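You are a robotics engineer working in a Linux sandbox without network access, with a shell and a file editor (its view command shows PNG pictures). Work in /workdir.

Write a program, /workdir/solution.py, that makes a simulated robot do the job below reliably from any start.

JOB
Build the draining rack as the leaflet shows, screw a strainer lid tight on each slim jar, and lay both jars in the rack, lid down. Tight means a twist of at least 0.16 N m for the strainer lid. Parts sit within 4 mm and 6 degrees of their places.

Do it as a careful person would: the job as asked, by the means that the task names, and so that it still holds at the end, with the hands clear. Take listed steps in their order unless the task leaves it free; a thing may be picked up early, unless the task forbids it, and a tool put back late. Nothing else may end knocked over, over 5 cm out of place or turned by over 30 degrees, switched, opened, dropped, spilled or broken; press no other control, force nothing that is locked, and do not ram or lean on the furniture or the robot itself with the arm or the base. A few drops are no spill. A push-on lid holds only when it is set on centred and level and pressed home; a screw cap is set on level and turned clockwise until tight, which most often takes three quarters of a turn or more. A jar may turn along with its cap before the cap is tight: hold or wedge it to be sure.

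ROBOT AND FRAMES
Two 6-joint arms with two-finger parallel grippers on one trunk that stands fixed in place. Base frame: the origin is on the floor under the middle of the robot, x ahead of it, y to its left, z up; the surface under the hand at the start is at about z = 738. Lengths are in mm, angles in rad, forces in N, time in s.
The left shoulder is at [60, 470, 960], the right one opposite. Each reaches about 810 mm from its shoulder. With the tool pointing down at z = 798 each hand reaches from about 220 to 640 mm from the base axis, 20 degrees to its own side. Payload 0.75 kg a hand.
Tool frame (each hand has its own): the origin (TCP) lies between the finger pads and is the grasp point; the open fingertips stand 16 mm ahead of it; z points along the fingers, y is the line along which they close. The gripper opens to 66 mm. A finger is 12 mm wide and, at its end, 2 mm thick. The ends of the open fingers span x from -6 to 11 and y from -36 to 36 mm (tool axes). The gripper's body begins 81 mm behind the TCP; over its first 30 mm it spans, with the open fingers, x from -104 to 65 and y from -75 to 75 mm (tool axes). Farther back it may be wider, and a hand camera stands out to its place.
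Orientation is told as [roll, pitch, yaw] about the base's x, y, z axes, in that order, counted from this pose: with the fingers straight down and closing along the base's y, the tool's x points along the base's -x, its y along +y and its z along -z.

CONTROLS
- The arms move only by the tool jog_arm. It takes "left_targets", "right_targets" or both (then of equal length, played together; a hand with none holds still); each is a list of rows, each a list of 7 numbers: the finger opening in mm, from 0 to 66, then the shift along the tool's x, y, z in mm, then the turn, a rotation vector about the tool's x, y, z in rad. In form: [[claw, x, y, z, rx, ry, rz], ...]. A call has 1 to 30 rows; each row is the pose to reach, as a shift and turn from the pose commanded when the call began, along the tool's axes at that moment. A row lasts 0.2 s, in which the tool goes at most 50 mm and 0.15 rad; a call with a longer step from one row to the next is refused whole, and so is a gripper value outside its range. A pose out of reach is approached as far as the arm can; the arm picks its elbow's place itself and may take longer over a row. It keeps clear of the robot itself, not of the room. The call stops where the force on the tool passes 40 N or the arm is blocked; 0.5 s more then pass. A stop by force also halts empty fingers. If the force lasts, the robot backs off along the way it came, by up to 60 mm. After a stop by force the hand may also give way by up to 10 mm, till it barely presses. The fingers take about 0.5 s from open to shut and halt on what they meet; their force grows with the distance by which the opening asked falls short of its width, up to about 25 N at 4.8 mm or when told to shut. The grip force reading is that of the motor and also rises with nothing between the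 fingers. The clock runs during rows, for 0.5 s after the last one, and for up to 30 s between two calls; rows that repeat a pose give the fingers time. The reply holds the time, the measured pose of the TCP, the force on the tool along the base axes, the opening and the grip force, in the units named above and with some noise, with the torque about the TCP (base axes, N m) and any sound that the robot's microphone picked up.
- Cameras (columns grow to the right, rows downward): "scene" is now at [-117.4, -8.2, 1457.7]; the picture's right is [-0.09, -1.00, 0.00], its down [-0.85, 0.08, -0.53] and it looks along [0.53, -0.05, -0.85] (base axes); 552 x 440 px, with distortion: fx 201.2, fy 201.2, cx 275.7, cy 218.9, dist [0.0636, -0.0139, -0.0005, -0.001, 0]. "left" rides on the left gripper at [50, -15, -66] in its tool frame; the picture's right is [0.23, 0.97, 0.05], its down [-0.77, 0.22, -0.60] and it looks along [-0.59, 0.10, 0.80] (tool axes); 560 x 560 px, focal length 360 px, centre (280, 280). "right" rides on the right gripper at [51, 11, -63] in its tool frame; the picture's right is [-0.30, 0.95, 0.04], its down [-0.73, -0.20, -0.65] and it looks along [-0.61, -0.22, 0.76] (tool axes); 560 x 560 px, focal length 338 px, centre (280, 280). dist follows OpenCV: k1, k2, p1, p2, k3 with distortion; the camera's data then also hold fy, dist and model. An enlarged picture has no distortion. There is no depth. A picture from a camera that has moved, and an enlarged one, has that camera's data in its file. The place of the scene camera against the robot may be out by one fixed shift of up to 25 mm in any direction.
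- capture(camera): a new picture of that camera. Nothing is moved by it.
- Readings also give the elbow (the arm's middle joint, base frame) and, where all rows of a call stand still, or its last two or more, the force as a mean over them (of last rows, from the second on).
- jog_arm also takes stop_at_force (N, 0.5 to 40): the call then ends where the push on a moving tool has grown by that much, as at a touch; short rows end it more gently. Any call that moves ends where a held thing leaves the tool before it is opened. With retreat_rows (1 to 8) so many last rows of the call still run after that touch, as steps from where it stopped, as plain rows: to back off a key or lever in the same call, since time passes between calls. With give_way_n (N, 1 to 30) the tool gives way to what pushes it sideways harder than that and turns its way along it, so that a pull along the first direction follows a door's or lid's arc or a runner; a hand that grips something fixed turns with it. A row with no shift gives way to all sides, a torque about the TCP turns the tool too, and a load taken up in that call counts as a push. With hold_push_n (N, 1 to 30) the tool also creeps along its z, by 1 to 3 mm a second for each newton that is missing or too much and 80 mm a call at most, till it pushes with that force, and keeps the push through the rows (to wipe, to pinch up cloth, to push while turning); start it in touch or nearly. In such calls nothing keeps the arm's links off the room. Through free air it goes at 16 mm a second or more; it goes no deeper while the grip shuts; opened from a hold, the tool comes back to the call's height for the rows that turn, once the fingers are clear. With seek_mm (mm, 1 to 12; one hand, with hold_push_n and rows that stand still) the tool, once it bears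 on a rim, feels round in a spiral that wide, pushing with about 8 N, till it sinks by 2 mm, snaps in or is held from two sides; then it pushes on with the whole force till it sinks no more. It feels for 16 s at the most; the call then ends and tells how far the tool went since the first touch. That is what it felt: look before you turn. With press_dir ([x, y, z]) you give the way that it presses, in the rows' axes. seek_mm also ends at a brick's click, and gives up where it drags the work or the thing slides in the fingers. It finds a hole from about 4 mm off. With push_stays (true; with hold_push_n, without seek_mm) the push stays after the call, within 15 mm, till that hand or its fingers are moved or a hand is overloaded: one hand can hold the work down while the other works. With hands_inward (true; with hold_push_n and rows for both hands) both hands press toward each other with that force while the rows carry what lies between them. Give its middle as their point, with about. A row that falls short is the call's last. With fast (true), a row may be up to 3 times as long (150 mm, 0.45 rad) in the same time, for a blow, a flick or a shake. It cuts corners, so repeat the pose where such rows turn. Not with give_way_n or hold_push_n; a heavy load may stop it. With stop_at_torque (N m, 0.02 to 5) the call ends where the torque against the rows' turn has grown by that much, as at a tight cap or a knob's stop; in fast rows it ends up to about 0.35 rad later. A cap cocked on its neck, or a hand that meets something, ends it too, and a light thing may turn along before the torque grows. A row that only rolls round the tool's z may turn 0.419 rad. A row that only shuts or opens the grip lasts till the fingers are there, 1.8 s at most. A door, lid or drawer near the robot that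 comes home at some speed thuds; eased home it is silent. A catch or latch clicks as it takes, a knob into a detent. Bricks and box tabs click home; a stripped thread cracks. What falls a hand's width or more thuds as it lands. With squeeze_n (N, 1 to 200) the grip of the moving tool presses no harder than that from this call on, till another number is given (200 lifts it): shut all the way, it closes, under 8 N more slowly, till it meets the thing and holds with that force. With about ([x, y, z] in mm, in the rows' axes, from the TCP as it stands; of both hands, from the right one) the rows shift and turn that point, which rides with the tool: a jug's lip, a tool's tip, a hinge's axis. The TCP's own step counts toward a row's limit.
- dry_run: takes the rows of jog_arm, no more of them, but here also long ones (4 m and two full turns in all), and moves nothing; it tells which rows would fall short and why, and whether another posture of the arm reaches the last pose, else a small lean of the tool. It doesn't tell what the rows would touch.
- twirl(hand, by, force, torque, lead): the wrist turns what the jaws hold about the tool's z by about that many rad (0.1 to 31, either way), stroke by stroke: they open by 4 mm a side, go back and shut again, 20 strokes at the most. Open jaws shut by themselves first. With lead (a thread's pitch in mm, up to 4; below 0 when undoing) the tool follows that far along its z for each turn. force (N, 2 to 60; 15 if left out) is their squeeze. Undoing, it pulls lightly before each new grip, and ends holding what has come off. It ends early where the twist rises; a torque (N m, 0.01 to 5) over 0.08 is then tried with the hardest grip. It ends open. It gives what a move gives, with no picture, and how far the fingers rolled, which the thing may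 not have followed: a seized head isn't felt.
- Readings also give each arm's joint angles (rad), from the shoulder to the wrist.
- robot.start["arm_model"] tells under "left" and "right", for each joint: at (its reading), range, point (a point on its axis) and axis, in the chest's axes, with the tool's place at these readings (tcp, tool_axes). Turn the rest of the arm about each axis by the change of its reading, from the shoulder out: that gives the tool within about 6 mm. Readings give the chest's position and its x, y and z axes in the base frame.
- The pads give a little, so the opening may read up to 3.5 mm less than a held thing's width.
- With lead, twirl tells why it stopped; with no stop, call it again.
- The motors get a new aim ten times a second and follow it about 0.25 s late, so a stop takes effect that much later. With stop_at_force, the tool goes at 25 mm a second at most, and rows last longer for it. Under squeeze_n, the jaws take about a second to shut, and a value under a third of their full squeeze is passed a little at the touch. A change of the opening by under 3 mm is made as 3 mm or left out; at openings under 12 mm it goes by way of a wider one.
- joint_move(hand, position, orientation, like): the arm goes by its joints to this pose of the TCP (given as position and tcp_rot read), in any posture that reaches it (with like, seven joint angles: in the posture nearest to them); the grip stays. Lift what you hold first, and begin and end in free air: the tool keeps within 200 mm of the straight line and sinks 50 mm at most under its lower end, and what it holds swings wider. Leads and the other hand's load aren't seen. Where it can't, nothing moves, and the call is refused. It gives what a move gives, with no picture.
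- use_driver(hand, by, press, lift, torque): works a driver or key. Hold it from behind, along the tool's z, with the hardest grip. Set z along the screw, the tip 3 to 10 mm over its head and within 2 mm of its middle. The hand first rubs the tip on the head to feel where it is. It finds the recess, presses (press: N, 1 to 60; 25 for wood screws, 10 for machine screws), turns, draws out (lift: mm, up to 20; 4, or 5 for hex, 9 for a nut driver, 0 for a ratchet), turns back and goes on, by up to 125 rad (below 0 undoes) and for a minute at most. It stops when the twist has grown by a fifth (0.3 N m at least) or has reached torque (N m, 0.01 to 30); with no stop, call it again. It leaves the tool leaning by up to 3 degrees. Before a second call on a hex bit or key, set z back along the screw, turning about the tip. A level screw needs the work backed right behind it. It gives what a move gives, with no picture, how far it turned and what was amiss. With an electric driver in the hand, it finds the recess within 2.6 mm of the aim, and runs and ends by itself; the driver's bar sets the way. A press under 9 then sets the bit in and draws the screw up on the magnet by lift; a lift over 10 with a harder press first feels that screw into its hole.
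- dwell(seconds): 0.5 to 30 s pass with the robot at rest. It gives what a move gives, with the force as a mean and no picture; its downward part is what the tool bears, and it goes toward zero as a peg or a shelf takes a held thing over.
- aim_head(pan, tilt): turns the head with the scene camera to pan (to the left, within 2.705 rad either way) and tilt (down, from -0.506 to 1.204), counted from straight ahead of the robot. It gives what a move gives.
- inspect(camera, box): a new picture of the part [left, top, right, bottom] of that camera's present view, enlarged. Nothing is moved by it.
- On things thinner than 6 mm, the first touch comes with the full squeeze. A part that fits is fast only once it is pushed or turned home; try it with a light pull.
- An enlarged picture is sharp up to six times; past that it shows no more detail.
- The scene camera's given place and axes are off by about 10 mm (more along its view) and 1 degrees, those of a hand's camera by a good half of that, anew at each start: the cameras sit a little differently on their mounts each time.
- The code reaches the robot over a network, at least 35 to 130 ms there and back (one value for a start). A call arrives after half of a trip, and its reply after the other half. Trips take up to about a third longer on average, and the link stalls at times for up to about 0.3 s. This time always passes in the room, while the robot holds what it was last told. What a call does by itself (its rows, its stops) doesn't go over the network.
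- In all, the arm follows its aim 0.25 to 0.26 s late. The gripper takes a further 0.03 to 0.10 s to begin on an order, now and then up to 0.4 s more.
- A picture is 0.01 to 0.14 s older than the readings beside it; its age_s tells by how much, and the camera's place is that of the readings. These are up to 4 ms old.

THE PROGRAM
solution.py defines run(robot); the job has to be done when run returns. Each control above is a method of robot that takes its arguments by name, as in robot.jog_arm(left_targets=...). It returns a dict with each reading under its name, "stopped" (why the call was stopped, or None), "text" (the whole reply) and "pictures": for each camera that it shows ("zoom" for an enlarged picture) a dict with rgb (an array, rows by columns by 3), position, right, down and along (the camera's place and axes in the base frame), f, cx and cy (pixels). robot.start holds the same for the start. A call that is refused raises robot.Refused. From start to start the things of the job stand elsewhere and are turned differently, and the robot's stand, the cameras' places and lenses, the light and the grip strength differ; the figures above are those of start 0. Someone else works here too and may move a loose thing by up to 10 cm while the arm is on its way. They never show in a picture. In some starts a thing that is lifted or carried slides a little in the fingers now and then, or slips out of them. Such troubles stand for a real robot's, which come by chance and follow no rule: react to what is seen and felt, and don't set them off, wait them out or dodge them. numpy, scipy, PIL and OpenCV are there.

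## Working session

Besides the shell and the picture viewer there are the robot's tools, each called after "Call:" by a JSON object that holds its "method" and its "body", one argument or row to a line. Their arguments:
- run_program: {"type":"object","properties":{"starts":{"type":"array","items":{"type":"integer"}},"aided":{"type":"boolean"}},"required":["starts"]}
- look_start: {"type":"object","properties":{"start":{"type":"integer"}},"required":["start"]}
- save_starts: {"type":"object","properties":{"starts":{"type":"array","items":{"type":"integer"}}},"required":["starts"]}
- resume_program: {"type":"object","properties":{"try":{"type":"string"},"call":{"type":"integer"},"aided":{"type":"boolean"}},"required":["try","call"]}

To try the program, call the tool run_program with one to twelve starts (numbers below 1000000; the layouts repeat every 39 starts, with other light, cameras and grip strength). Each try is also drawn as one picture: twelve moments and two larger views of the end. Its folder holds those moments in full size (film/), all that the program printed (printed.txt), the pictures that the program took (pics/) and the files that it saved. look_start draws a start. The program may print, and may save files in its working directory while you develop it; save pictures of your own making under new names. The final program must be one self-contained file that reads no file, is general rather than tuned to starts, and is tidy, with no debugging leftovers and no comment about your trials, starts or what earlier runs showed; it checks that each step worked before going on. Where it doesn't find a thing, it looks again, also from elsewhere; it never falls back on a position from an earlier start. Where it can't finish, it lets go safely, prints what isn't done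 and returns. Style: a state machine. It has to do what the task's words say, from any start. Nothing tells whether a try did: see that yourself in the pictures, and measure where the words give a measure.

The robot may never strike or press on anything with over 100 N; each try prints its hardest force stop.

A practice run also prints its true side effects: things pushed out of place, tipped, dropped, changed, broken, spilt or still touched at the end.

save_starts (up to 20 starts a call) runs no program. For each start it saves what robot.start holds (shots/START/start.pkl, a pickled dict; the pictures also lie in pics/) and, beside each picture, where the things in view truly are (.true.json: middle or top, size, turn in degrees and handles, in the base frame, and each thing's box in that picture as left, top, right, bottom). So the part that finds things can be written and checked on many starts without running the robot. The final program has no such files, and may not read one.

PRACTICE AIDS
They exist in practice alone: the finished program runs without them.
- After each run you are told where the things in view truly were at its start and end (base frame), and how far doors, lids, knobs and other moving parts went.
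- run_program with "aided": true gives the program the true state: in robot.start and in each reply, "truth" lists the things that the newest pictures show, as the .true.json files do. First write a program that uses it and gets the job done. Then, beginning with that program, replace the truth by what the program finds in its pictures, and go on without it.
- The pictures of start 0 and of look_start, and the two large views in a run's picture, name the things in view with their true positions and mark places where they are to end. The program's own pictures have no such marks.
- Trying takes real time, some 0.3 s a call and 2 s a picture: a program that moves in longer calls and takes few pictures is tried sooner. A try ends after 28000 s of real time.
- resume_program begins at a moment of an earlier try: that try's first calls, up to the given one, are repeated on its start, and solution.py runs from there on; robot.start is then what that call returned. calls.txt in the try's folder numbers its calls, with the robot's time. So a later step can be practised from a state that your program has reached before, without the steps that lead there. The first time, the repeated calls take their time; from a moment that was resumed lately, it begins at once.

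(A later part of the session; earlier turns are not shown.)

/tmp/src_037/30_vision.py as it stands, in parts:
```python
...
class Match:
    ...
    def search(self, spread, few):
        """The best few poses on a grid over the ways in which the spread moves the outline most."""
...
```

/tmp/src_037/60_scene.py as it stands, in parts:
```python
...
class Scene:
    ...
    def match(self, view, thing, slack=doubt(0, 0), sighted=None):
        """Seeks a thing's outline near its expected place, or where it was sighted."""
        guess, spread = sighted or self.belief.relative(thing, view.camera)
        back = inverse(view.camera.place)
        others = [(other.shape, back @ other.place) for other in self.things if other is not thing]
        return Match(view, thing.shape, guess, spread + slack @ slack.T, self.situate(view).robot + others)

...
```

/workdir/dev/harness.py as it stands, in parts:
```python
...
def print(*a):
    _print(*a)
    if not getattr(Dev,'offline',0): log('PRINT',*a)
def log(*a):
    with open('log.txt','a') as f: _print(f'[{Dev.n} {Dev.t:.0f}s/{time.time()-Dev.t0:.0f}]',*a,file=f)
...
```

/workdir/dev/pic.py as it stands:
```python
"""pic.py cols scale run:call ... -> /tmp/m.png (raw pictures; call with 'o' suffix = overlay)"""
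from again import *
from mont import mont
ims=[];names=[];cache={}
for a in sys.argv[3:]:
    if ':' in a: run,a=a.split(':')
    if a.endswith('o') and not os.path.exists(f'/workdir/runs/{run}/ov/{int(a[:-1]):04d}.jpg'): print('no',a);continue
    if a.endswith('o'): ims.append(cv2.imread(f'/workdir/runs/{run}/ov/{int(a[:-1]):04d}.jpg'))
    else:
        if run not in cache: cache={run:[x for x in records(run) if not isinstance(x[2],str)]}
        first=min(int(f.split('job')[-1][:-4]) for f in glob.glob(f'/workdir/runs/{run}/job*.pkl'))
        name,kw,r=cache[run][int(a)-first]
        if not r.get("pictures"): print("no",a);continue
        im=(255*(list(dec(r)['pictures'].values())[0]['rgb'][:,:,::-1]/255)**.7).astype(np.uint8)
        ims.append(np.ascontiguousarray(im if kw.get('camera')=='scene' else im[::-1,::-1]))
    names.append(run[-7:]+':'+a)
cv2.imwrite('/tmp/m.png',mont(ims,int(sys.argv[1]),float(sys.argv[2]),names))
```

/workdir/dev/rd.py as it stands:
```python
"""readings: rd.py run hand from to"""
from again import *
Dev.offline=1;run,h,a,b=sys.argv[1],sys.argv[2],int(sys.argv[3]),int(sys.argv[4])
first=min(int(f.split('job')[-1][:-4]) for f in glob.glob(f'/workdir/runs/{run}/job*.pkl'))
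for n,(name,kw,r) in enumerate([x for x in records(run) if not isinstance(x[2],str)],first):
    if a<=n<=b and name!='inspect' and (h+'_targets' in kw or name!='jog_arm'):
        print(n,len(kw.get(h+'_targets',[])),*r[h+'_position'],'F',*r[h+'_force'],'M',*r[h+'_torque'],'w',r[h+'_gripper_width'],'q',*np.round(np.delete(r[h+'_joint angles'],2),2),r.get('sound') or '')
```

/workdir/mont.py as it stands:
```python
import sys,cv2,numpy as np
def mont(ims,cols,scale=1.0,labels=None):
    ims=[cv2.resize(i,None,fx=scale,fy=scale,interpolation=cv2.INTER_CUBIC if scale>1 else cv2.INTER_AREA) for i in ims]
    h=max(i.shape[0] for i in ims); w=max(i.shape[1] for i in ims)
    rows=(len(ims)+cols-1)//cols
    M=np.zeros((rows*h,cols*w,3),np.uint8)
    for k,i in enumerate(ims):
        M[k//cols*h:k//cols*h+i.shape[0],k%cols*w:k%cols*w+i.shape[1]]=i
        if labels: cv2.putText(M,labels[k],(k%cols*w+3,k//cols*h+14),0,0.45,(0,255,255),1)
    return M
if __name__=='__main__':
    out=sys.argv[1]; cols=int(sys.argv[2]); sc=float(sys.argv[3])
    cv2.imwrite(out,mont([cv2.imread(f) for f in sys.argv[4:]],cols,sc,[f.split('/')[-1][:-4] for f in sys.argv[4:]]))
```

```bash
cd /workdir && cat lg.sh; ./lg.sh 038_start52 220 630 'STATE|PRINT|MOVED|RAIL_OFF|GRIP|LOST|SHIFTED' | cut -c1-190 | head -90
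```

```text
#!/bin/bash
# lg.sh run from to [pattern]
awk -v a=$2 -v b=$3 '{n=substr($1,2)+0; if($1!~/^\[/ || (n>=a && n<=b)) print}' runs/$1/log.txt | grep -E "${4:-.}" | sed -E 's/ [0-9]+s\/[0-9]+\]/]/; s/  +/ /g; s/\.0([],])/\1/g' | cut -c1-150
[228] STATE check
[231] STATE take_rail
[232] GRIP left rail [537. 324. 25.] [-3. -0. 1.] z [-0. -0. -1.] w 10 m -0.7
[246] STATE lay_rail
[251] RAIL_OFFSETS [ 0.71 -0.03 39.86 0.44 3.43 49.26] in base [ 0.69 -40.01 90.47] [0.4, 0.1]
[257] RAIL_OFFSETS [-1.19 -1.09 24.43 -1.19 -0.39 24.88] in base [ -0.86 -42.4 70.58] [0.5, 0.3]
[261] RAIL_OFFSETS [-0.72 -0.96 10.29 -0.91 1.27 18.15] in base [ -0.37 -41.5 60.13] [0.6, 0.4]
[265] RAIL_OFFSETS [-1.63 -0.45 2.45 -1.63 0.23 2.79] in base [ -1.34 -41.76 48.56] [0.8, 0.3]
[269] RAIL_OFFSETS [ 0.25 -0.26 1.24 0.25 0.47 1.25] in base [ 0.71 -41.55 47.26] [0.5, 0.3]
[275] RAIL_OFFSETS [-1.83 -0.4 0.49 -1.83 -0.04 0.03] in base [ -1.64 -41.91 46.23] [0.5, 0.3]
[275] STATE check
[278] STATE take_rail
[279] GRIP left rail [589. 305. 25.] [-3. -0. 1.] z [-0. -0. -1.] w 10 m -0.7
[292] STATE lay_rail
[297] RAIL_OFFSETS [ 1.31 0.11 50.81 1.3 0.87 51.8 ] in base [ 1.31 12.14 114.69] [0.5, 0.4]
[301] RAIL_OFFSETS [-0.42 0.08 20.9 -0.42 -0.38 21.96] in base [-0.39 11.41 84.82] [0.6, 0.4]
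[305] RAIL_OFFSETS [-0.78 -0.74 14.48 -0.78 0.16 14.37] in base [-0.72 11.25 77.85] [0.7, 0.4]
[309] RAIL_OFFSETS [-0.42 -0.25 0.13 -0.42 -0.81 0.28] in base [-0.75 11.18 63.48] [0.9, -0.3]
[315] RAIL_OFFSETS [-1.11 -0.47 0.09 -1.11 -0.37 -0.14] in base [-1. 11.15 63.43] [0.8, 0.1]
[315] STATE check
[318] STATE take_rail
[319] GRIP left rail [641. 285. 25.] [-3. 1. 6.] z [ 0.2 -0.1 -1. ] w 10 m -5.7
[336] STATE lay_rail
[340] RAIL_OFFSETS [ 1.07 1.38 41.17 1.07 1.75 42.28] in base [ 1.3 48.58 140.52] [0.4, 0.3]
[346] RAIL_OFFSETS [-0.52 0.2 22.74 -0.52 0.71 22.97] in base [ -0.15 47.42 121.69] [0.4, 0.5]
[351] RAIL_OFFSETS [-0.13 0.6 13.83 -0.13 0.97 14.35] in base [ -0.07 47.76 112.69] [0.3, 0.2]
[355] RAIL_OFFSETS [-1.45 -0.03 1.18 -1.45 -0.72 1.59] in base [ -1.47 46.56 100.01] [0.2, 0.1]
[361] RAIL_OFFSETS [-1.17 -0.06 0.62 -1.19 -2.01 2.71] in base [ -1.3 45.84 100.27] [0.3, 0]
[361] STATE check
[364] STATE take_rail
[364] GRIP left rail [246. -54. 100.] [-3. 0. 1.] z [ 0. 0. -1.] w 10 m -0.7
[377] STATE lay_rail
[381] RAIL_OFFSETS [-0.13 0.27 34.9 -0.13 0.51 35.53] in base [ -0.17 47.36 133.74] [0.1, 0.2]
[386] RAIL_OFFSETS [-0.62 -0.41 21.74 -0.62 0.47 22.32] in base [ -0.52 46.82 120.65] [0.1, 0.3]
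[390] RAIL_OFFSETS [ 0.16 0.09 13.82 0.16 0.4 14.52] in base [ 0.09 47.11 112.53] [0.2, 0.1]
[394] RAIL_OFFSETS [-0.51 0.15 0.73 -0.51 -0.44 1.26] in base [-1.62 46.71 99.38] [1, -0.3]
[400] RAIL_OFFSETS [ 0.53 0.57 0.66 0.5 -0.62 3.55] in base [ 0.01 46.69 100.51] [0.5, -0.3]
[400] STATE check
[403] STATE take_rail
[403] GRIP left rail [245. -53. 100.] [-3. 0. 1.] z [ 0. 0. -1.] w 10 m -0.7
[418] STATE lay_rail
[422] RAIL_OFFSETS [-0.89 -1.34 38.03 -0.89 -0.59 37.83] in base [ -1.05 45.9 136.23] [0.1, -0.1]
[426] RAIL_OFFSETS [-0.55 -0.2 22.23 -0.55 0.2 22.9 ] in base [ -0.5 46.8 120.9] [0.2, 0.2]
[431] RAIL_OFFSETS [-0.4 0.48 14.09 -0.4 -0.38 14.55] in base [ -0.24 46.7 112.74] [0.1, 0.4]
[435] RAIL_OFFSETS [-0.43 0.08 -0.06 -0.45 -1.22 2.01] in base [-0.72 46. 99.41] [0.1, 0.1]
[441] RAIL_OFFSETS [-0.14 -0.33 0.34 -0.18 -0.69 4.38] in base [ -0.3 46.09 100.73] [0.2, 0.1]
[441] STATE check
[444] STATE take_rail
[444] GRIP left rail [245. -53. 101.] [-3. 0. 1.] z [ 0. 0. -1.] w 10 m -0.7
[459] STATE lay_rail
[463] RAIL_OFFSETS [-0.36 0.01 35.38 -0.37 0.89 35.6 ] in base [ -0.28 47.07 133.79] [0.1, 0.3]
[468] RAIL_OFFSETS [ 0.14 0.36 19.56 0.06 0.18 24.89] in base [ 0.27 46.83 120.54] [0.1, 0.5]
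[472] RAIL_OFFSETS [-0.56 0.02 12.02 -0.59 -1.31 15.09] in base [ -0.63 45.86 111.78] [0.1, 0.2]
[476] RAIL_OFFSETS [-0.6 -0.2 0.2 -0.6 -1. 1.38] in base [-1.41 45.86 99.12] [0.3, -0.3]
[482] RAIL_OFFSETS [-0.17 -0.32 0.65 -0.19 -0.17 3.21] in base [ -0.54 46.33 100.24] [0.2, -0.2]
[482] STATE check
[485] STATE take_rail
[485] GRIP left rail [245. -54. 100.] [-3. 0. 1.] z [ 0. 0. -1.] w 10 m -0.7
[500] STATE lay_rail
[504] RAIL_OFFSETS [-0.04 -0.29 34.85 -0.04 0.42 35.75] in base [ -0.11 46.63 133.6 ] [0.1, 0]
[508] RAIL_OFFSETS [-1.08 -0.34 22.54 -1.08 0.06 22.94] in base [ -1.02 46.3 121.08] [0, 0.2]
[514] RAIL_OFFSETS [-0.14 0.09 13.62 -0.14 0.38 14.19] in base [ -0.24 46.73 112.13] [-0.1, -0]
[518] RAIL_OFFSETS [-0.86 0.04 0.46 -0.92 -2.43 4.46] in base [ -1.76 45.3 100.71] [0.3, -0.6]
[522] RAIL_OFFSETS [-0.25 -0.05 -0.05 -0.27 -1.21 2.32] in base [ 0.22 45.8 99.41] [-0.4, 0.1]
[526] RAIL_OFFSETS [-0.68 -0.18 -0.11 -0.7 -1.45 1.9 ] in base [-0.6 45.66 99.25] [-0.1, 0.2]
[532] RAIL_OFFSETS [-0.68 -0.37 0.68 -0.69 -0.03 2.66] in base [ -0.73 46.06 100.21] [0.1, 0.2]
[532] STATE check
[535] STATE take_rail
[535] GRIP left rail [245. -54. 100.] [-3. 0. 1.] z [ 0. 0. -1.] w 10 m -0.7
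[550] STATE lay_rail
[554] RAIL_OFFSETS [-0.7 -0.28 34.07 -0.71 0.8 35.19] in base [ -0.73 46.41 133.09] [-0.1, 0.3]
[558] RAIL_OFFSETS [-0.09 -0.11 22.73 -0.09 -1.03 23.83] in base [ -0.01 45.61 121.72] [-0, 0.4]
[562] RAIL_OFFSETS [ 0.04 0.45 13.79 0.03 -0.63 13.58] in base [ -0.07 46.25 111.93] [-0.1, 0.2]
[566] RAIL_OFFSETS [-0.51 -0.6 0.44 -0.51 -0.89 2.01] in base [-0.78 45.56 99.51] [-0, 0]
[572] RAIL_OFFSETS [-0.64 -0.48 0.71 -0.65 -0.29 2.85] in base [ -0.75 45.97 100.19] [-0, 0.2]
[572] STATE check
[575] STATE take_rail
[575] GRIP left rail [245. -54. 100.] [-3. 0. 1.] z [ 0. 0. -1.] w 10 m -0.7
[590] STATE lay_rail
[594] RAIL_OFFSETS [-0.01 0.09 34.13 -0.01 1. 34.83] in base [ -0.18 46.92 132.8 ] [-0.1, 0.1]
[600] RAIL_OFFSETS [-0.1 0.06 20.49 -0.11 -1.03 21.75] in base [ -0.11 46.04 119.36] [-0.1, 0.2]
[606] RAIL_OFFSETS [-0.74 0.1 12.5 -0.75 -0.42 12.7 ] in base [ -0.71 46.18 110.83] [-0.1, 0.5]
[610] RAIL_OFFSETS [-1.44 0.02 0.41 -1.45 -0.73 2.02] in base [-1.69 45.94 99.43] [-0.1, 0.1]
[616] RAIL_OFFSETS [-1.19 0.1 0.77 -1.2 0.08 3.39] in base [ -1.45 46.35 100.34] [-0, 0]
[616] STATE check
[619] STATE take_rail
[622] PRINT Not done: rails, lids, jars
```

```bash
cd /workdir && for s in 22 100 51 55 62 57; do echo == $s; n=$(grep -m1 "STATE take_side" runs/038_start$s/log.txt | sed 's/\[\([0-9]*\).*/\1/'); ./lg.sh 038_start$s 45 $n 'STATE|PRINT|MOVED|carried|GRIP|LOST|SHIFTED|TEXT' | cut -c1-170; done
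```

```text
== 22
[51] STATE draw_base
[52] GRIP left base [587. 1. 10.] [ 99. -49. 26.] z [ 0.1 -0.1 -1. ] w 26 m 0.0
[65] carried base [582, 7, 746] -> [548, 19, 746] 174.0 0
[66] SHIFTED base [ 0.1 -4. -0. -0. 0.1 -0.1]
[68] carried base [548, 19, 746] -> [513, 24, 746] -167.0 0
[70] PRINT draw_base: stopped in row 9 (left hand): the held thing left the tool; the commanded pose is now the measured one
[70] STATE recover
[73] STATE check
[74] MOVED base [513, 24, 746] -> [485, 26, 746] -161.0 0
[77] LOST base [520.16 12.67 737.31]
[77] STATE search
[89] STATE draw_base
[90] GRIP right base [491. 20. 9.] [97. 49. 25.] z [ 0. 0. -1.] w 26 m 0.0
[107] carried base [485, 26, 746] -> [451, -8, 746] -171.0 0
[110] carried base [451, -8, 746] -> [409, -12, 747] 166.0 0
[113] carried base [409, -12, 747] -> [387, -15, 746] 158.0 0
[120] STATE check
[123] STATE draw_base
[124] GRIP right base [391. -20. 10.] [-97. -3. 25.] z [ 0. -0. -1.] w 26 m 0.0
[141] carried base [387, -15, 746] -> [359, -23, 746] 138.0 0
[144] carried base [359, -23, 746] -> [331, -25, 746] 121.0 0
[147] carried base [331, -25, 746] -> [312, -37, 746] 107.0 0
[150] carried base [312, -37, 746] -> [289, -48, 747] 91.0 0
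[157] STATE check
[160] STATE take_side
[160] GRIP right side [ 594. -390. 60.] [ 0. 26. 86.] z [-0.2 -0.1 -1. ] w 5 m 10.1
== 100
[51] STATE draw_base
[52] GRIP left base [587. 1. 10.] [ 99. -49. 26.] z [ 0.1 -0.1 -1. ] w 26 m 0.0
[65] carried base [582, 7, 754] -> [550, 19, 754] 173.0 0
[68] carried base [550, 19, 754] -> [508, 26, 754] -165.0 0
[71] carried base [508, 26, 754] -> [466, 26, 754] -163.0 0
[73] PRINT draw_base: stopped in row 4 (left hand): the held thing left the tool; the commanded pose is now the measured one
[73] STATE recover
[78] STATE check
[79] MOVED base [466, 26, 754] -> [463, 27, 754] -164.0 0
[81] STATE draw_base
[82] GRIP right base [472. 21. 10.] [97. 49. 25.] z [-0. 0. -1.] w 26 m 0.0
[96] carried base [463, 27, 754] -> [436, -9, 754] -171.0 0
[99] carried base [436, -9, 754] -> [407, -13, 754] 173.0 0
[102] carried base [407, -13, 754] -> [376, -8, 755] 160.0 0
[109] STATE check
[112] STATE draw_base
[113] GRIP right base [381. -13. 10.] [-97. -3. 25.] z [ 0. -0. -1.] w 26 m 0.0
[130] carried base [376, -8, 755] -> [340, -23, 754] 136.0 0
[133] carried base [340, -23, 754] -> [315, -30, 754] 121.0 0
[136] carried base [315, -30, 754] -> [306, -49, 754] 109.0 1
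[139] carried base [306, -49, 754] -> [284, -47, 754] 92.0 1
[146] STATE check
[149] STATE take_side
[149] GRIP right side [ 594. -389. 60.] [ 0. -3. 59.] z [ 0. -0. -1.] w 5 m 10.4
== 51
[50] STATE draw_base
[51] GRIP right base [474. -60. 10.] [ -3. -90. 25.] z [ 0. 0. -1.] w 15 m 0.0
[68] carried base [473, -63, 745] -> [440, -73, 745] -98.0 0
[71] carried base [440, -73, 745] -> [410, -68, 745] -102.0 0
[74] carried base [410, -68, 745] -> [378, -49, 745] -114.0 0
[81] STATE check
[84] STATE draw_base
[85] GRIP right base [379. -44. 10.] [97. 52. 26.] z [-0.2 0.1 -1. ] w 26 m 0.0
[100] carried base [378, -49, 745] -> [354, -62, 745] -134.0 0
[103] carried base [354, -62, 745] -> [332, -82, 745] -150.0 0
[106] carried base [332, -82, 745] -> [334, -63, 745] -162.0 0
[108] TEXT stops so far: 1, the hardest at 40 N
[108] PRINT draw_base: stopped in row 4 (right hand): the force on the tool passed its limit at 40 N (the readings are from after the stop); the comma
[108] STATE recover
[109] TEXT stops so far: 1, the hardest at 40 N
[110] TEXT stops so far: 1, the hardest at 40 N
[111] TEXT stops so far: 1, the hardest at 40 N
[112] TEXT stops so far: 1, the hardest at 40 N
[113] TEXT stops so far: 1, the hardest at 40 N
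[113] STATE check
[114] MOVED base [334, -63, 745] -> [342, -55, 745] -166.0 0
[117] SHIFTED base [-9.7 -5.9 0.1 0. -0. -4.3]
[117] STATE draw_base
[118] TEXT stops so far: 1, the hardest at 40 N
[118] GRIP right base [343. -52. 10.] [-97. -3. 25.] z [-0. -0. -1.] w 26 m 0.0
[119] TEXT stops so far: 1, the hardest at 40 N
[122] TEXT stops so far: 1, the hardest at 40 N
[125] TEXT stops so far: 1, the hardest at 40 N
[128] TEXT stops so far: 1, the hardest at 40 N
[129] TEXT stops so far: 1, the hardest at 40 N
[130] carried base [342, -55, 745] -> [373, -65, 745] 175.0 0
[132] TEXT stops so far: 1, the hardest at 40 N
[133] carried base [373, -65, 745] -> [353, -56, 745] 166.0 0
[135] TEXT stops so far: 1, the hardest at 40 N
[136] carried base [353, -56, 745] -> [318, -59, 745] 144.0 0
[138] TEXT stops so far: 1, the hardest at 40 N
[139] carried base [318, -59, 745] -> [303, -74, 745] 123.0 0
[141] TEXT stops so far: 1, the hardest at 40 N
[142] carried base [303, -74, 745] -> [284, -72, 745] 102.0 0
[144] TEXT stops so far: 1, the hardest at 40 N
[145] carried base [284, -72, 745] -> [283, -56, 745] 92.0 0
[147] TEXT stops so far: 1, the hardest at 40 N
[150] TEXT stops so far: 1, the hardest at 40 N
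[151] TEXT stops so far: 1, the hardest at 40 N
[152] STATE check
[155] STATE take_side
[155] GRIP right side [ 449. -452. 61.] [ 0. 22. 64.] z [-0. -0. -1.] w 5 m 12.0
== 55
[50] STATE draw_base
[51] GRIP left base [498. 39. 10.] [-97. 49. 25.] z [ 0. -0. -1.] w 26 m 0.0
[65] carried base [492, 43, 760] -> [473, 44, 760] 21.0 0
[68] carried base [473, 44, 760] -> [445, 49, 760] 26.0 0
[71] carried base [445, 49, 760] -> [420, 49, 760] 32.0 0
[74] carried base [420, 49, 760] -> [416, 49, 760] 33.0 0
[78] STATE check
[81] STATE draw_base
[82] GRIP left base [422. 46. 10.] [97. -0. 26.] z [ 0.1 -0.1 -1. ] w 26 m 0.0
[94] carried base [416, 49, 760] -> [410, 50, 760] 37.0 0
[97] carried base [410, 50, 760] -> [373, 28, 760] 55.0 0
[100] carried base [373, 28, 760] -> [332, -11, 760] 78.0 0
[103] carried base [332, -11, 760] -> [305, -39, 760] 93.0 0
[108] TEXT left hand out of reach, approached as far as the arm can: row 1 (row 1: the arm can't take that pose from this posture; short by 0.0 mm and
[108] PRINT draw_base: the left hand fell short
[108] STATE recover
[113] STATE check
[116] STATE draw_base
[117] GRIP left base [309. -40. 10.] [ 97. -55. 25.] z [-0. -0. -1.] w 26 m 0.0
[136] STATE check
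[139] STATE draw_base
[140] GRIP left base [308. -42. 10.] [ 97. -55. 25.] z [-0. -0. -1.] w 26 m 0.0
[157] TEXT left hand out of reach, approached as far as the arm can: row 1 (row 1: the arm can't take that pose from this posture; short by 0.0 mm and
[157] PRINT draw_base: the left hand fell short
[157] STATE recover
[162] STATE check
[165] STATE draw_base
[166] GRIP right base [308. -43. 10.] [ 3. -90. 25.] z [-0. -0. -1.] w 15 m 0.0
[181] carried base [305, -39, 760] -> [295, -50, 760] 89.0 0
[188] STATE check
[191] STATE take_side
[191] GRIP right side [ 605. -328. 60.] [ 0. -3. 66.] z [-0. -0. -1.] w 5 m 9.5
== 62
[50] STATE draw_base
[51] GRIP left base [546. 33. 10.] [-97. 0. 26.] z [ 0.2 -0. -1. ] w 26 m 0.0
[56] MOVED base [540, 38, 743] -> [479, 27, 743] -94.0 0
[57] LOST base [551.93 31.99 732.97]
[57] PRINT draw_base: the base is not where it was
[57] STATE recover
[61] STATE check
[64] STATE search
[76] STATE draw_base
[77] GRIP right base [485. 24. 6.] [97. -3. 25.] z [-0. -0. -1.] w 26 m 0.0
[90] carried base [479, 27, 743] -> [450, 31, 743] -116.0 0
[93] carried base [450, 31, 743] -> [422, 14, 743] -139.0 0
[96] carried base [422, 14, 743] -> [386, 4, 743] -163.0 0
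[99] carried base [386, 4, 743] -> [363, 8, 743] 178.0 0
[102] carried base [363, 8, 743] -> [359, 22, 743] 162.0 0
[107] TEXT right hand out of reach, approached as far as the arm can: row 1 (row 1: the arm can't take that pose from this posture; short by 0.0 mm an
[107] PRINT draw_base: the right hand fell short
[107] STATE recover
[112] STATE check
[115] STATE draw_base
[116] GRIP right base [365. 19. 9.] [-97. -0. 26.] z [ 0.1 0.2 -1. ] w 26 m 0.0
[131] carried base [359, 22, 743] -> [322, 10, 743] 137.0 0
[134] carried base [322, 10, 743] -> [298, 2, 743] 121.0 0
[137] carried base [298, 2, 743] -> [295, -26, 743] 108.0 0
[140] carried base [295, -26, 743] -> [283, -46, 743] 93.0 0
[147] STATE check
[150] STATE take_side
[150] GRIP right side [ 503. -389. 58.] [ 0. 19. 63.] z [-0.2 0. -1. ] w 5 m 11.4
== 57
[50] STATE draw_base
[51] GRIP left base [506. -16. 10.] [-97. 49. 25.] z [ 0. 0. -1.] w 26 m 0.0
[56] MOVED base [504, -10, 760] -> [544, -60, 760] 18.0 0
[57] LOST base [503.64 -10.14 750.81]
[57] PRINT draw_base: the base is not where it was
[57] STATE recover
[61] STATE check
[64] STATE search
[76] SHIFTED base [ 21.3 -22.4 0.3 0. 0. -1.7]
[76] STATE draw_base
[77] GRIP left base [533. -30. 10.] [-52. 84. 25.] z [ 0. 0. -1.] w 3 m 0.0
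[84] SHIFTED base [ 0. -14.2 0.1 0. -0. -0. ]
[84] LOST base [535.38 -38.23 751.06]
[84] PRINT draw_base: the base is not where it was
[84] STATE recover
[88] STATE check
[91] STATE search
[103] STATE draw_base
[104] GRIP right base [537. -44. 10.] [-97. -3. 25.] z [ 0. 0. -1.] w 26 m 0.0
[117] carried base [544, -60, 760] -> [511, -66, 760] 9.0 0
[118] SHIFTED base [ -0.3 -23.6 0.1 0.2 -0.1 0.6]
[120] carried base [511, -66, 760] -> [465, -52, 760] 6.0 0
[121] SHIFTED base [-0.4 -4.1 0.2 0.1 -0.1 -0.6]
[123] carried base [465, -52, 760] -> [417, -47, 760] 6.0 0
[126] carried base [417, -47, 760] -> [385, -55, 760] 15.0 0
[129] carried base [385, -55, 760] -> [353, -82, 760] 30.0 0
[136] STATE check
[139] STATE draw_base
[140] GRIP right base [351. -87. 10.] [97. -3. 25.] z [ 0. 0. -1.] w 26 m 0.0
[153] carried base [353, -82, 760] -> [327, -69, 760] 51.0 0
[156] carried base [327, -69, 760] -> [294, -51, 760] 74.0 0
[159] carried base [294, -51, 760] -> [284, -47, 760] 87.0 0
[166] STATE check
[169] STATE take_side
[169] GRIP right side [ 478. -423. 61.] [ 0. 29. 79.] z [-0. 0. -1.] w 5 m 11.7
```

```bash
cd /workdir && ./lg.sh 038_start52 436 444 'match|RAIL'; ./py dev/pic.py 3 1 038_start52:439o 440o 441o 439 440 441; grep -h "out of reach" runs/038*/log.txt | cut -c1-400
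```

```text
[441] match right base n=69 q=0.30 s=0.6 [-0.59 0.57 -0.44 -0.05 0.08 0.23]
[441] match scene base n=185 q=0.86 s=0.2 [-0.03 -0.03 0.02 -0. -0. 0.01]
[441] match left base n=60 q=0.76 s=1.2 [-0.11 -1.42 0.34 -0.23 0.01 -0.16]
[441] match right side n=0 q=0.00 s=0.0 [0. 0. 0. 0. 0. 0.]
[441] match scene side n=61 q=0.86 s=0.9 [ 0.15 -0.27 0.08 -0.03 0. 0.03]
[441] match left side n=68 q=0.78 s=0.9 [ 0.14 0.4 0.05 0.01 -0.08 -0.05]
[441] match right side n=0 q=0.00 s=0.0 [0. 0. 0. 0. 0. 0.]
[441] match scene side n=58 q=0.80 s=1.0 [ 0.15 0.19 -0.16 0.02 -0.09 -0.15]
[441] match left side n=0 q=0.00 s=0.0 [0. 0. 0. 0. 0. 0.]
[441] match right rail n=0 q=0.00 s=0.0 [0. 0. 0. 0. 0. 0.]
[441] match scene rail n=175 q=0.60 s=1.2 [ 0.05 -0.39 0.17 -0.02 -1.15 -0.36]
[441] match left rail n=303 q=0.70 s=2.2 [ 0.08 0.82 0.66 0.12 -0.42 0.63]
[441] RAIL_OFFSETS [-0.14 -0.33 0.34 -0.18 -0.69 4.38] in base [ -0.3 46.09 100.73] [0.2, 0.1]
[444] match scene base n=68 q=0.85 s=0.2 [0.03 0. 0.02 0. 0. 0.15]
[444] match scene lid n=12 q=0.00 s=0.0 [0. 0. 0. 0. 0. 0.]
[444] match scene lid n=45 q=0.91 s=0.4 [ 0.13 0.1 -0.01 -0.05 -0.09 -0. ]
[444] match scene rail n=68 q=0.71 s=0.4 [-0.19 0.14 0.02 -0.05 0.15 -0.06]
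[444] match scene rail n=35 q=0.77 s=0.8 [-0.28 0.32 -0.7 -0. -0.1 -0.02]
[444] match scene rail n=121 q=0.67 s=0.2 [-0.1 -0.01 -0.09 -0. -0.01 -0.03]
[444] match scene jar n=52 q=0.83 s=0.3 [-0.08 -0.01 -0.23 0.02 0. 0. ]
[444] match scene jar n=79 q=0.83 s=0.3 [-0.1 -0.07 -0.36 -0. 0. 0. ]
no 439o
no 440o
[108 179s/245] TEXT left hand out of reach, approached as far as the arm can: row 1 (row 1: the arm can't take that pose from this posture; short by 0.0 mm and 0.052 rad)
[157 238s/324] TEXT left hand out of reach, approached as far as the arm can: row 1 (row 1: the arm can't take that pose from this posture; short by 0.0 mm and 0.052 rad)
[107 203s/283] TEXT right hand out of reach, approached as far as the arm can: row 1 (row 1: the arm can't take that pose from this posture; short by 0.0 mm and 0.07 rad)
```

View /tmp/m.png

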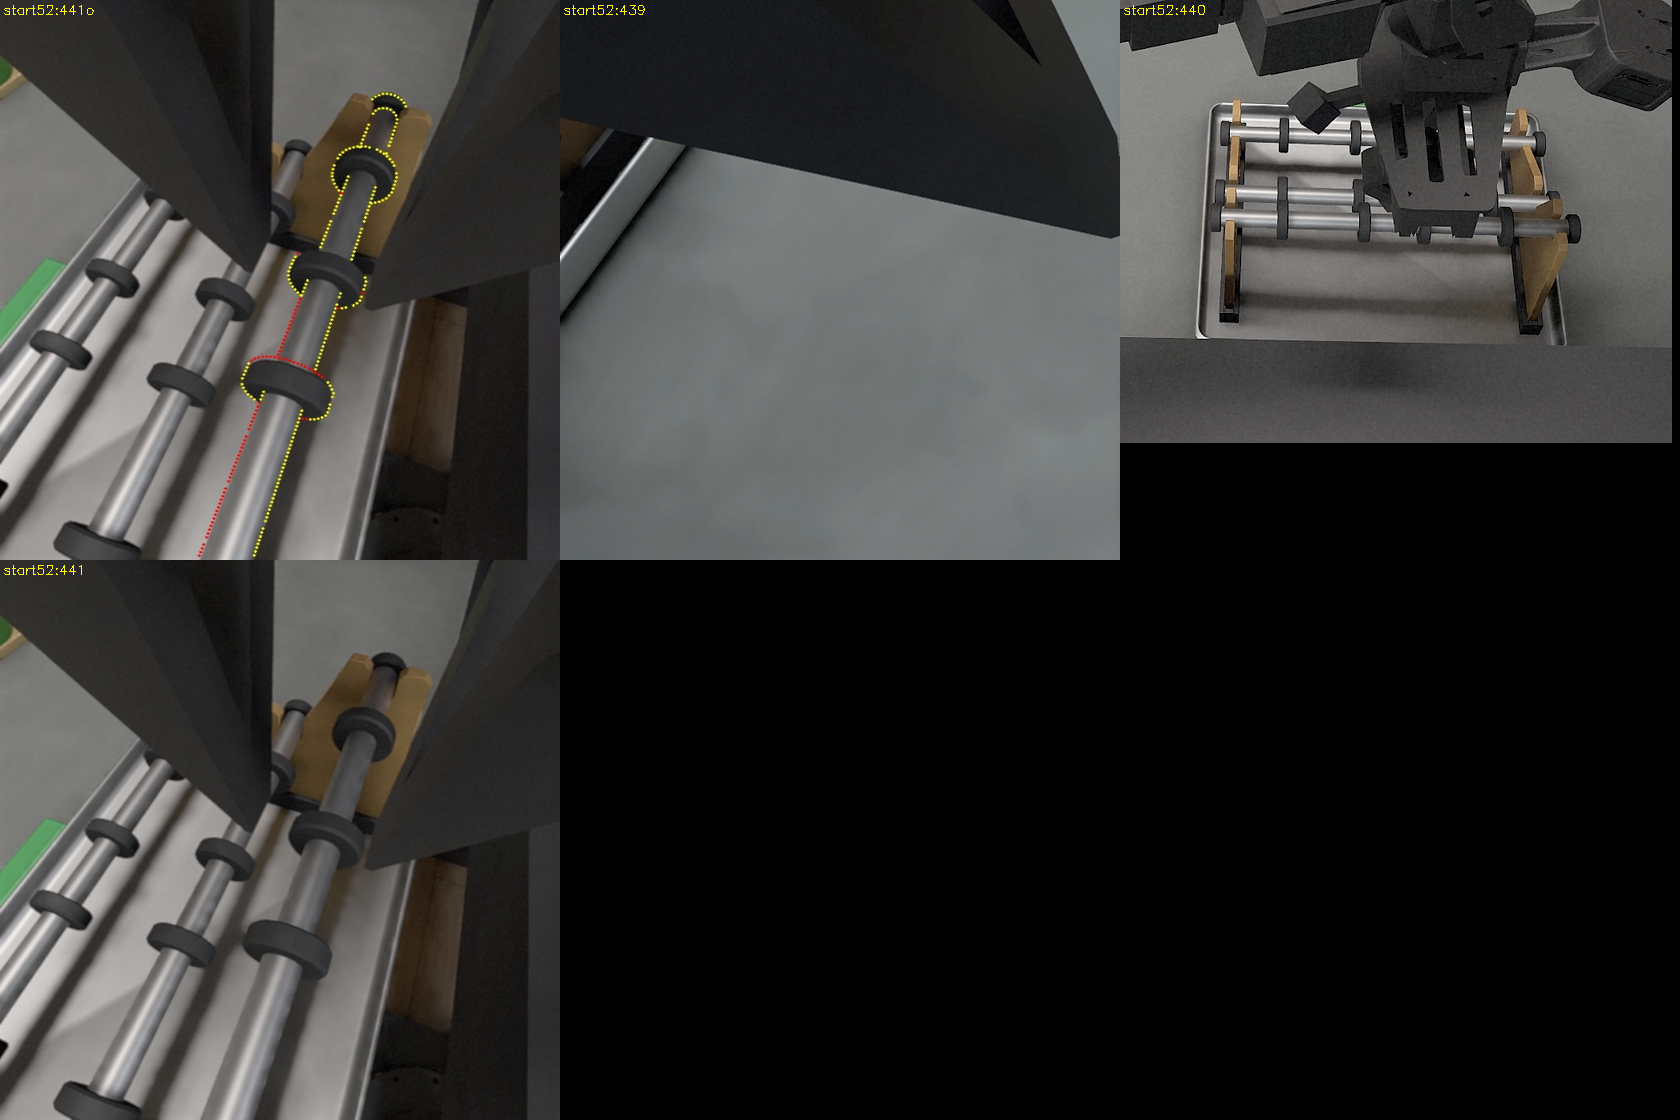

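```bash
cd /workdir && python3 - <<'E'
import glob,re,collections
for f in sorted(glob.glob('runs/03[678]*/log.txt')):
    st=None;cnt=collections.Counter();out=[]
    def flush():
        if st and st[0] in('lay_rail','slot_side','hold_jar','lay_jar'):
            for h in('left','right'):
                if cnt[h,0] and cnt[h,1]<=0.15*cnt[h,0]: out.append(f'{st[0]}@{st[1]}:{h}')
    for l in open(f):
        m=re.match(r'\[(\d+) .*STATE (\w+)',l)
        if m: flush();st=(m[2],m[1]);cnt=collections.Counter()
        m=re.search(r'match (left|right) (rail|side|jar|closed jar) n=(\d+)',l)
        if m: cnt[m[1],int(int(m[3])>20)]+=1
    print(f[5:-8],out)
E
grep -h -B1 "STATE check" runs/03[678]*/log.txt | grep RAIL_OFF | python3 -c "
import sys,re,numpy as np
A=np.array([list(map(float,re.search(r'OFFSETS \[([^\]]*)\]',l)[1].split())) for l in sys.stdin])
print(len(A));print(np.percentile(np.abs(A),[50,90,95,98,100],axis=0).round(1)); print(np.sort(np.abs(A[:,[2,5]]).max(1))[-16:])"
```

```text
036_start117 ['lay_rail@333:right', 'lay_jar@652:left']
036_start118 ['lay_jar@692:left']
036_start119 ['lay_jar@626:left']
036_start120 ['lay_jar@648:left']
036_start121 ['lay_jar@704:left']
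036_start122 ['lay_rail@366:right', 'lay_rail@408:right', 'lay_rail@447:right', 'lay_jar@760:left']
036_start123 ['lay_rail@306:right', 'lay_jar@619:left']
036_start124 ['lay_jar@634:left']
036_start125 ['lay_jar@770:left', 'lay_jar@794:left']
036_start126 ['lay_jar@653:left']
036_start127 ['lay_jar@681:left']
036_start128 ['lay_jar@693:left']
037_start12 ['lay_jar@652:left']
037_start13 ['lay_jar@654:left']
037_start14 ['lay_jar@684:left']
037_start15 ['lay_rail@331:right', 'lay_jar@680:left']
037_start16 ['lay_jar@656:left']
037_start17 ['lay_jar@668:left']
037_start18 ['lay_jar@773:left']
037_start19 ['lay_jar@659:left']
037_start20 ['lay_rail@371:right', 'lay_jar@725:left', 'lay_jar@769:left']
037_start21 ['lay_jar@647:left']
037_start22 []
037_start23 ['lay_jar@680:left']
038_start100 ['lay_rail@396:right', 'lay_rail@493:right', 'lay_jar@880:left']
038_start22 ['lay_rail@425:right', 'lay_jar@766:left']
038_start51 ['lay_jar@691:left']
038_start52 ['lay_rail@336:right', 'lay_rail@377:right', 'lay_rail@418:right', 'lay_rail@459:right', 'lay_rail@500:right', 'lay_rail@550:right', 'lay_rail@590:right']
038_start53 ['lay_jar@640:left']
038_start54 ['lay_jar@688:left']
038_start55 ['lay_jar@745:left']
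038_start57 ['lay_rail@381:right', 'lay_jar@692:left']
038_start59 ['lay_jar@694:left']
038_start60 ['lay_jar@694:left']
038_start61 ['lay_jar@666:left']
038_start62 ['lay_jar@680:left', 'lay_jar@722:left']
114
[[0.6 0.3 0.3 0.6 0.3 0.4]
 [1.4 0.6 0.7 1.4 0.8 1.4]
 [1.8 0.7 0.8 1.8 0.9 2.7]
 [2.4 0.8 0.9 2.4 1.3 3.3]
 [3.  1.  1.  3.  2.  4.4]]
[0.98 0.99 0.99 1.   1.6  2.15 2.16 2.39 2.63 2.66 2.71 2.85 3.21 3.39
 3.55 4.38]
```

```bash
cd /workdir && ./py dev/rd.py 038_start51 right 96 110; ./py dev/rd.py 038_start55 left 99 140; ./py dev/pic.py 4 0.8 038_start51:106 107o 114 117o 038_start57:76o 80o 84o 118o; ./lg.sh 038_start57 57 122 'match \w+ base|FOUND|STATE'
```

```text
96 3 390.8 -159.9 763.2 F 5.0 4.3 -3.4 M 0.02 -0.09 0.02 w 41.8 q 0.68 0.7 1.57 0.2 0.97 -2.17 
97 3 390.2 -161.7 762.0 F 1.1 -0.4 1.9 M -0.14 0.09 0.05 w 41.8 q 0.68 0.7 1.57 0.21 0.97 -2.18 
98 3 390.4 -162.2 761.9 F 2.8 2.0 9.3 M -0.33 0.22 0.06 w 25.7 q 0.68 0.7 1.57 0.21 0.96 -2.18 
99 11 328.3 -175.1 762.4 F 6.6 5.3 -6.9 M -0.18 0.23 0.21 w 25.7 q 0.74 0.54 1.89 0.27 0.74 -1.84 
102 8 276.4 -182.1 762.2 F 5.4 4.3 -6.5 M -0.22 0.1 0.12 w 25.7 q 0.83 0.44 2.1 0.32 0.58 -1.54 
105 8 260.3 -147.4 759.0 F -4.8 -5.9 5.0 M -0.13 0.1 0.33 w 25.9 q 0.94 0.48 2.04 0.27 0.57 -1.17 
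108 8 262.2 -131.3 758.5 F 3.9 5.9 0.5 M -0.17 -0.27 0.15 w 25.9 q 0.97 0.5 1.99 0.23 0.59 -1.03 
109 0 262.2 -131.3 758.5 F 2.7 6.0 -0.2 M -0.11 -0.19 0.18 w 25.7 q 0.97 0.5 1.99 0.23 0.59 -1.04 
110 3 261.7 -131.1 758.6 F -0.1 -0.4 0.8 M -0.06 0.01 0.05 w 37.7 q 0.97 0.5 1.99 0.23 0.59 -1.04 
99 11 348.7 94.9 773.1 F 3.5 0.2 -4.9 M -0.21 -0.2 0.06 w 25.7 q 0.97 0.66 1.6 -0.18 0.84 0.89 
102 8 295.3 66.9 774.3 F -1.5 9.7 0.5 M -0.29 -0.15 0.09 w 25.7 q 1.12 0.66 1.58 -0.23 0.91 1.32 
105 5 294.7 66.9 774.2 F 6.9 -4.7 -3.4 M 0.2 0.08 0.29 w 25.7 q 1.12 0.66 1.59 -0.23 0.9 1.32 
108 3 293.4 65.7 774.3 F -0.2 -0.8 -0.2 M 0.02 0.05 0.0 w 45.7 q 1.12 0.66 1.59 -0.23 0.9 1.33 
109 0 293.4 65.7 774.3 F 0.0 -1.0 -0.3 M 0.01 0.04 -0.01 w 45.7 q 1.12 0.66 1.59 -0.23 0.9 1.33 
110 0 293.4 65.7 774.3 F 0.9 -1.1 1.1 M 0.06 0.01 0.03 w 45.7 q 1.12 0.66 1.59 -0.23 0.9 1.33 
111 3 293.6 65.7 774.3 F -0.7 0.9 0.1 M -0.09 -0.02 0.02 w 57.6 q 1.12 0.66 1.59 -0.23 0.9 1.32 
112 11 272.0 55.6 840.5 F -0.1 0.5 -3.5 M -0.18 -0.1 -0.04 w 57.6 q 1.17 0.55 1.55 -0.2 1.07 1.33 
113 0 271.8 55.5 840.5 F -0.2 -0.4 -0.8 M -0.03 -0.07 -0.03 w 57.6 q 1.17 0.55 1.55 -0.2 1.07 1.33 
117 22 281.6 464.4 1022.5 F 4.1 -0.3 1.0 M 0.03 -0.19 -0.04 w 65.6 q 0.04 -0.4 2.1 -0.01 1.51 -0.44 
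118 24 352.3 70.2 829.4 F -4.6 4.9 2.1 M 0.15 0.15 0.03 w 65.6 q 0.94 0.69 1.32 -0.01 1.2 1.02 
121 4 351.3 69.3 814.2 F 0.4 -0.9 1.8 M 0.14 0.08 0.01 w 41.7 q 0.95 0.71 1.33 -0.01 1.17 1.02 
124 10 351.0 69.4 773.8 F 1.7 -1.5 1.9 M 0.12 0.09 -0.02 w 41.7 q 0.95 0.78 1.35 -0.01 1.08 1.02 
127 3 350.8 69.5 773.3 F 1.8 -1.5 8.8 M -0.12 0.16 0.04 w 25.7 q 0.95 0.78 1.35 -0.01 1.07 1.02 
128 5 351.2 68.4 773.4 F -2.8 10.1 2.2 M -0.32 -0.03 0.24 w 25.7 q 0.95 0.78 1.34 -0.02 1.09 1.02 
131 5 351.3 68.3 773.4 F -0.7 7.1 3.3 M -0.03 0.05 0.26 w 25.7 q 0.95 0.78 1.34 -0.02 1.09 1.02 
134 3 337.4 58.5 773.2 F -2.7 5.4 1.4 M 0.15 0.03 -0.04 w 45.7 q 0.98 0.78 1.34 -0.01 1.09 1.0 
135 10 338.3 58.0 824.3 F 1.2 -1.6 -3.2 M -0.11 -0.14 -0.02 w 45.7 q 0.98 0.7 1.31 -0.01 1.19 1.0 
140 21 281.6 464.7 1021.8 F 4.7 -0.2 1.0 M 0.07 -0.21 0.0 w 65.6 q 0.04 -0.4 2.1 -0.01 1.51 -0.44 
[57] match scene base n=202 q=0.03 s=0.2 [ 0.02 0.02 -0.01 -0. -0. 0.01]
[57] match left base n=513 q=0.08 s=0.7 [-0.47 -0.14 -0.11 0.01 0.04 -0.06]
[57] match scene base n=113 q=0.73 s=6.1 [ 20.71 -22.24 0.32 0.02 0.1 -1.28]
[57] match left base n=502 q=0.22 s=2.6 [12.68 -0.61 0.37 -0.03 0. -1.62]
[57] match left base n=502 q=0.22 s=2.6 [12.68 -0.61 0.37 -0.03 0. -1.62]
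[57] match scene base n=113 q=0.73 s=6.1 [ 20.71 -22.24 0.32 0.02 0.1 -1.28]
[57] STATE recover
[61] STATE check
[64] STATE search
[76] match right base n=546 q=0.26 s=2.2 [10.5 1.55 -0.24 0.03 0.05 -1.65]
[76] match scene base n=513 q=0.39 s=4.4 [21.9 -2.49 0.25 0.01 -0.03 -1.6 ]
[76] match right base n=606 q=0.61 s=3.6 [ 21.46 -13.16 -0.02 0. 0.06 -1.71]
[76] match scene base n=509 q=0.46 s=1.2 [ 0.02 -0.92 0.38 -0.02 -0.03 -0. ]
[76] match scene base n=511 q=0.51 s=4.4 [ 21.31 -22.44 0.34 0.02 -0.03 -1.69]
[76] match right base n=613 q=0.62 s=0.9 [-0.14 -0.03 -0.15 0.04 0.11 -0. ]
[76] STATE draw_base
[80] match scene base n=290 q=0.56 s=0.4 [-0.07 -0.3 0.02 0.04 0.01 0.08]
[80] match left base n=270 q=0.27 s=0.5 [-0.44 0.22 -0.15 0.12 0.03 -0.11]
[80] match scene base n=304 q=0.62 s=2.1 [ -0.05 -10.69 0.06 0.02 -0.02 0.02]
[80] match left base n=210 q=0.34 s=0.6 [-0.58 0.31 -0.18 0.17 0.04 -0.11]
[80] match left base n=276 q=0.26 s=0.3 [-1.19 -0.08 0.13 -0. 0.02 -1.16]
[80] match scene base n=304 q=0.62 s=2.1 [ -0.05 -10.69 0.06 0.02 -0.02 0.02]
[84] match scene base n=300 q=0.55 s=0.2 [ 0. 0.12 0.01 0.01 -0. -0. ]
[84] match left base n=127 q=0.01 s=0.1 [-0.22 -0.02 -0.06 0.01 0.02 -0.01]
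[84] match scene base n=319 q=0.65 s=2.8 [ 0.02 -14.25 0.05 0.01 -0.03 -0.04]
[84] match left base n=82 q=0.14 s=2.6 [ 3.87 -2.04 2.39 -0.46 -0.48 0.17]
[84] match left base n=135 q=0.14 s=3.1 [ 9.53 -12.55 1.14 -0.21 -0.13 2.62]
[84] match scene base n=319 q=0.65 s=2.8 [ 0.02 -14.25 0.05 0.01 -0.03 -0.04]
[84] STATE recover
[88] STATE check
[91] STATE search
[103] match right base n=838 q=0.68 s=1.1 [-0.36 -0.21 -0.99 -0.09 0.12 0.1 ]
[103] match scene base n=504 q=0.59 s=0.3 [ 0.02 0.08 0.04 0.03 -0.03 0.01]
[103] match scene base n=511 q=0.66 s=2.0 [ -0.02 -10.2 0.03 -0.07 -0. -0.08]
[103] match right base n=840 q=0.75 s=1.5 [-0.34 0.49 -0.92 -0.01 0.12 0.17]
[103] STATE draw_base
[107] match scene base n=336 q=0.57 s=0.2 [-0.03 0.1 0.04 0.02 -0. -0.03]
[107] match right base n=483 q=0.76 s=0.3 [-0.36 -0.02 -0.21 -0.03 0.05 0.02]
[107] match scene base n=318 q=0.69 s=2.0 [ 0.03 -10.08 -0.02 -0.06 -0.03 -0.13]
[107] match right base n=506 q=0.75 s=0.4 [-0.39 0.21 -0.17 -0.01 0.04 0.13]
[111] match scene base n=354 q=0.59 s=0.3 [-0.02 -0.12 0.02 0.01 -0. 0.01]
[111] match right base n=538 q=0.75 s=0.5 [-0.27 -0.06 -0.35 -0.03 0.03 0.01]
[111] match scene base n=334 q=0.69 s=2.1 [ -0.02 -10.41 0.02 -0.06 -0.01 -0.08]
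[111] match right base n=561 q=0.74 s=0.5 [-0.22 -0.01 -0.32 -0.02 0.01 0.08]
[114] match scene base n=263 q=0.47 s=0.1 [-0.01 0.04 0.02 0.01 0. 0.01]
[114] match right base n=671 q=0.79 s=0.5 [ 0.37 -0.01 0.21 0.02 -0.1 -0.03]
[114] match scene base n=230 q=0.57 s=2.0 [ -0.08 -10.13 0.03 -0.02 -0.01 -0.19]
[114] match right base n=694 q=0.80 s=0.6 [ 0.43 0.21 0.18 0.03 -0.12 0.13]
[118] match scene base n=210 q=0.56 s=2.0 [-0.18 -9.67 0.07 0.26 -0.09 0.62]
[118] match right base n=501 q=0.67 s=0.4 [-0.52 0.1 0.07 -0.02 0.04 0. ]
[118] match scene base n=179 q=0.78 s=3.4 [ -0.11 -23.9 0.03 0.25 -0.07 0.57]
[118] match right base n=494 q=0.74 s=0.7 [-0.43 0.9 0.09 0.04 -0.01 0.04]
[118] match right base n=499 q=0.68 s=0.4 [-0.76 0.11 0.33 0.01 -0.14 0.66]
[118] match scene base n=182 q=0.79 s=3.4 [ 0.4 -23.87 0.09 0.25 0.03 -0.08]
[121] match scene base n=163 q=0.79 s=0.9 [-0.28 -4.19 0.14 0.12 -0.08 -0.54]
[121] match right base n=460 q=0.79 s=0.6 [ 0.01 0.58 0.28 0.04 -0.06 0.03]
```

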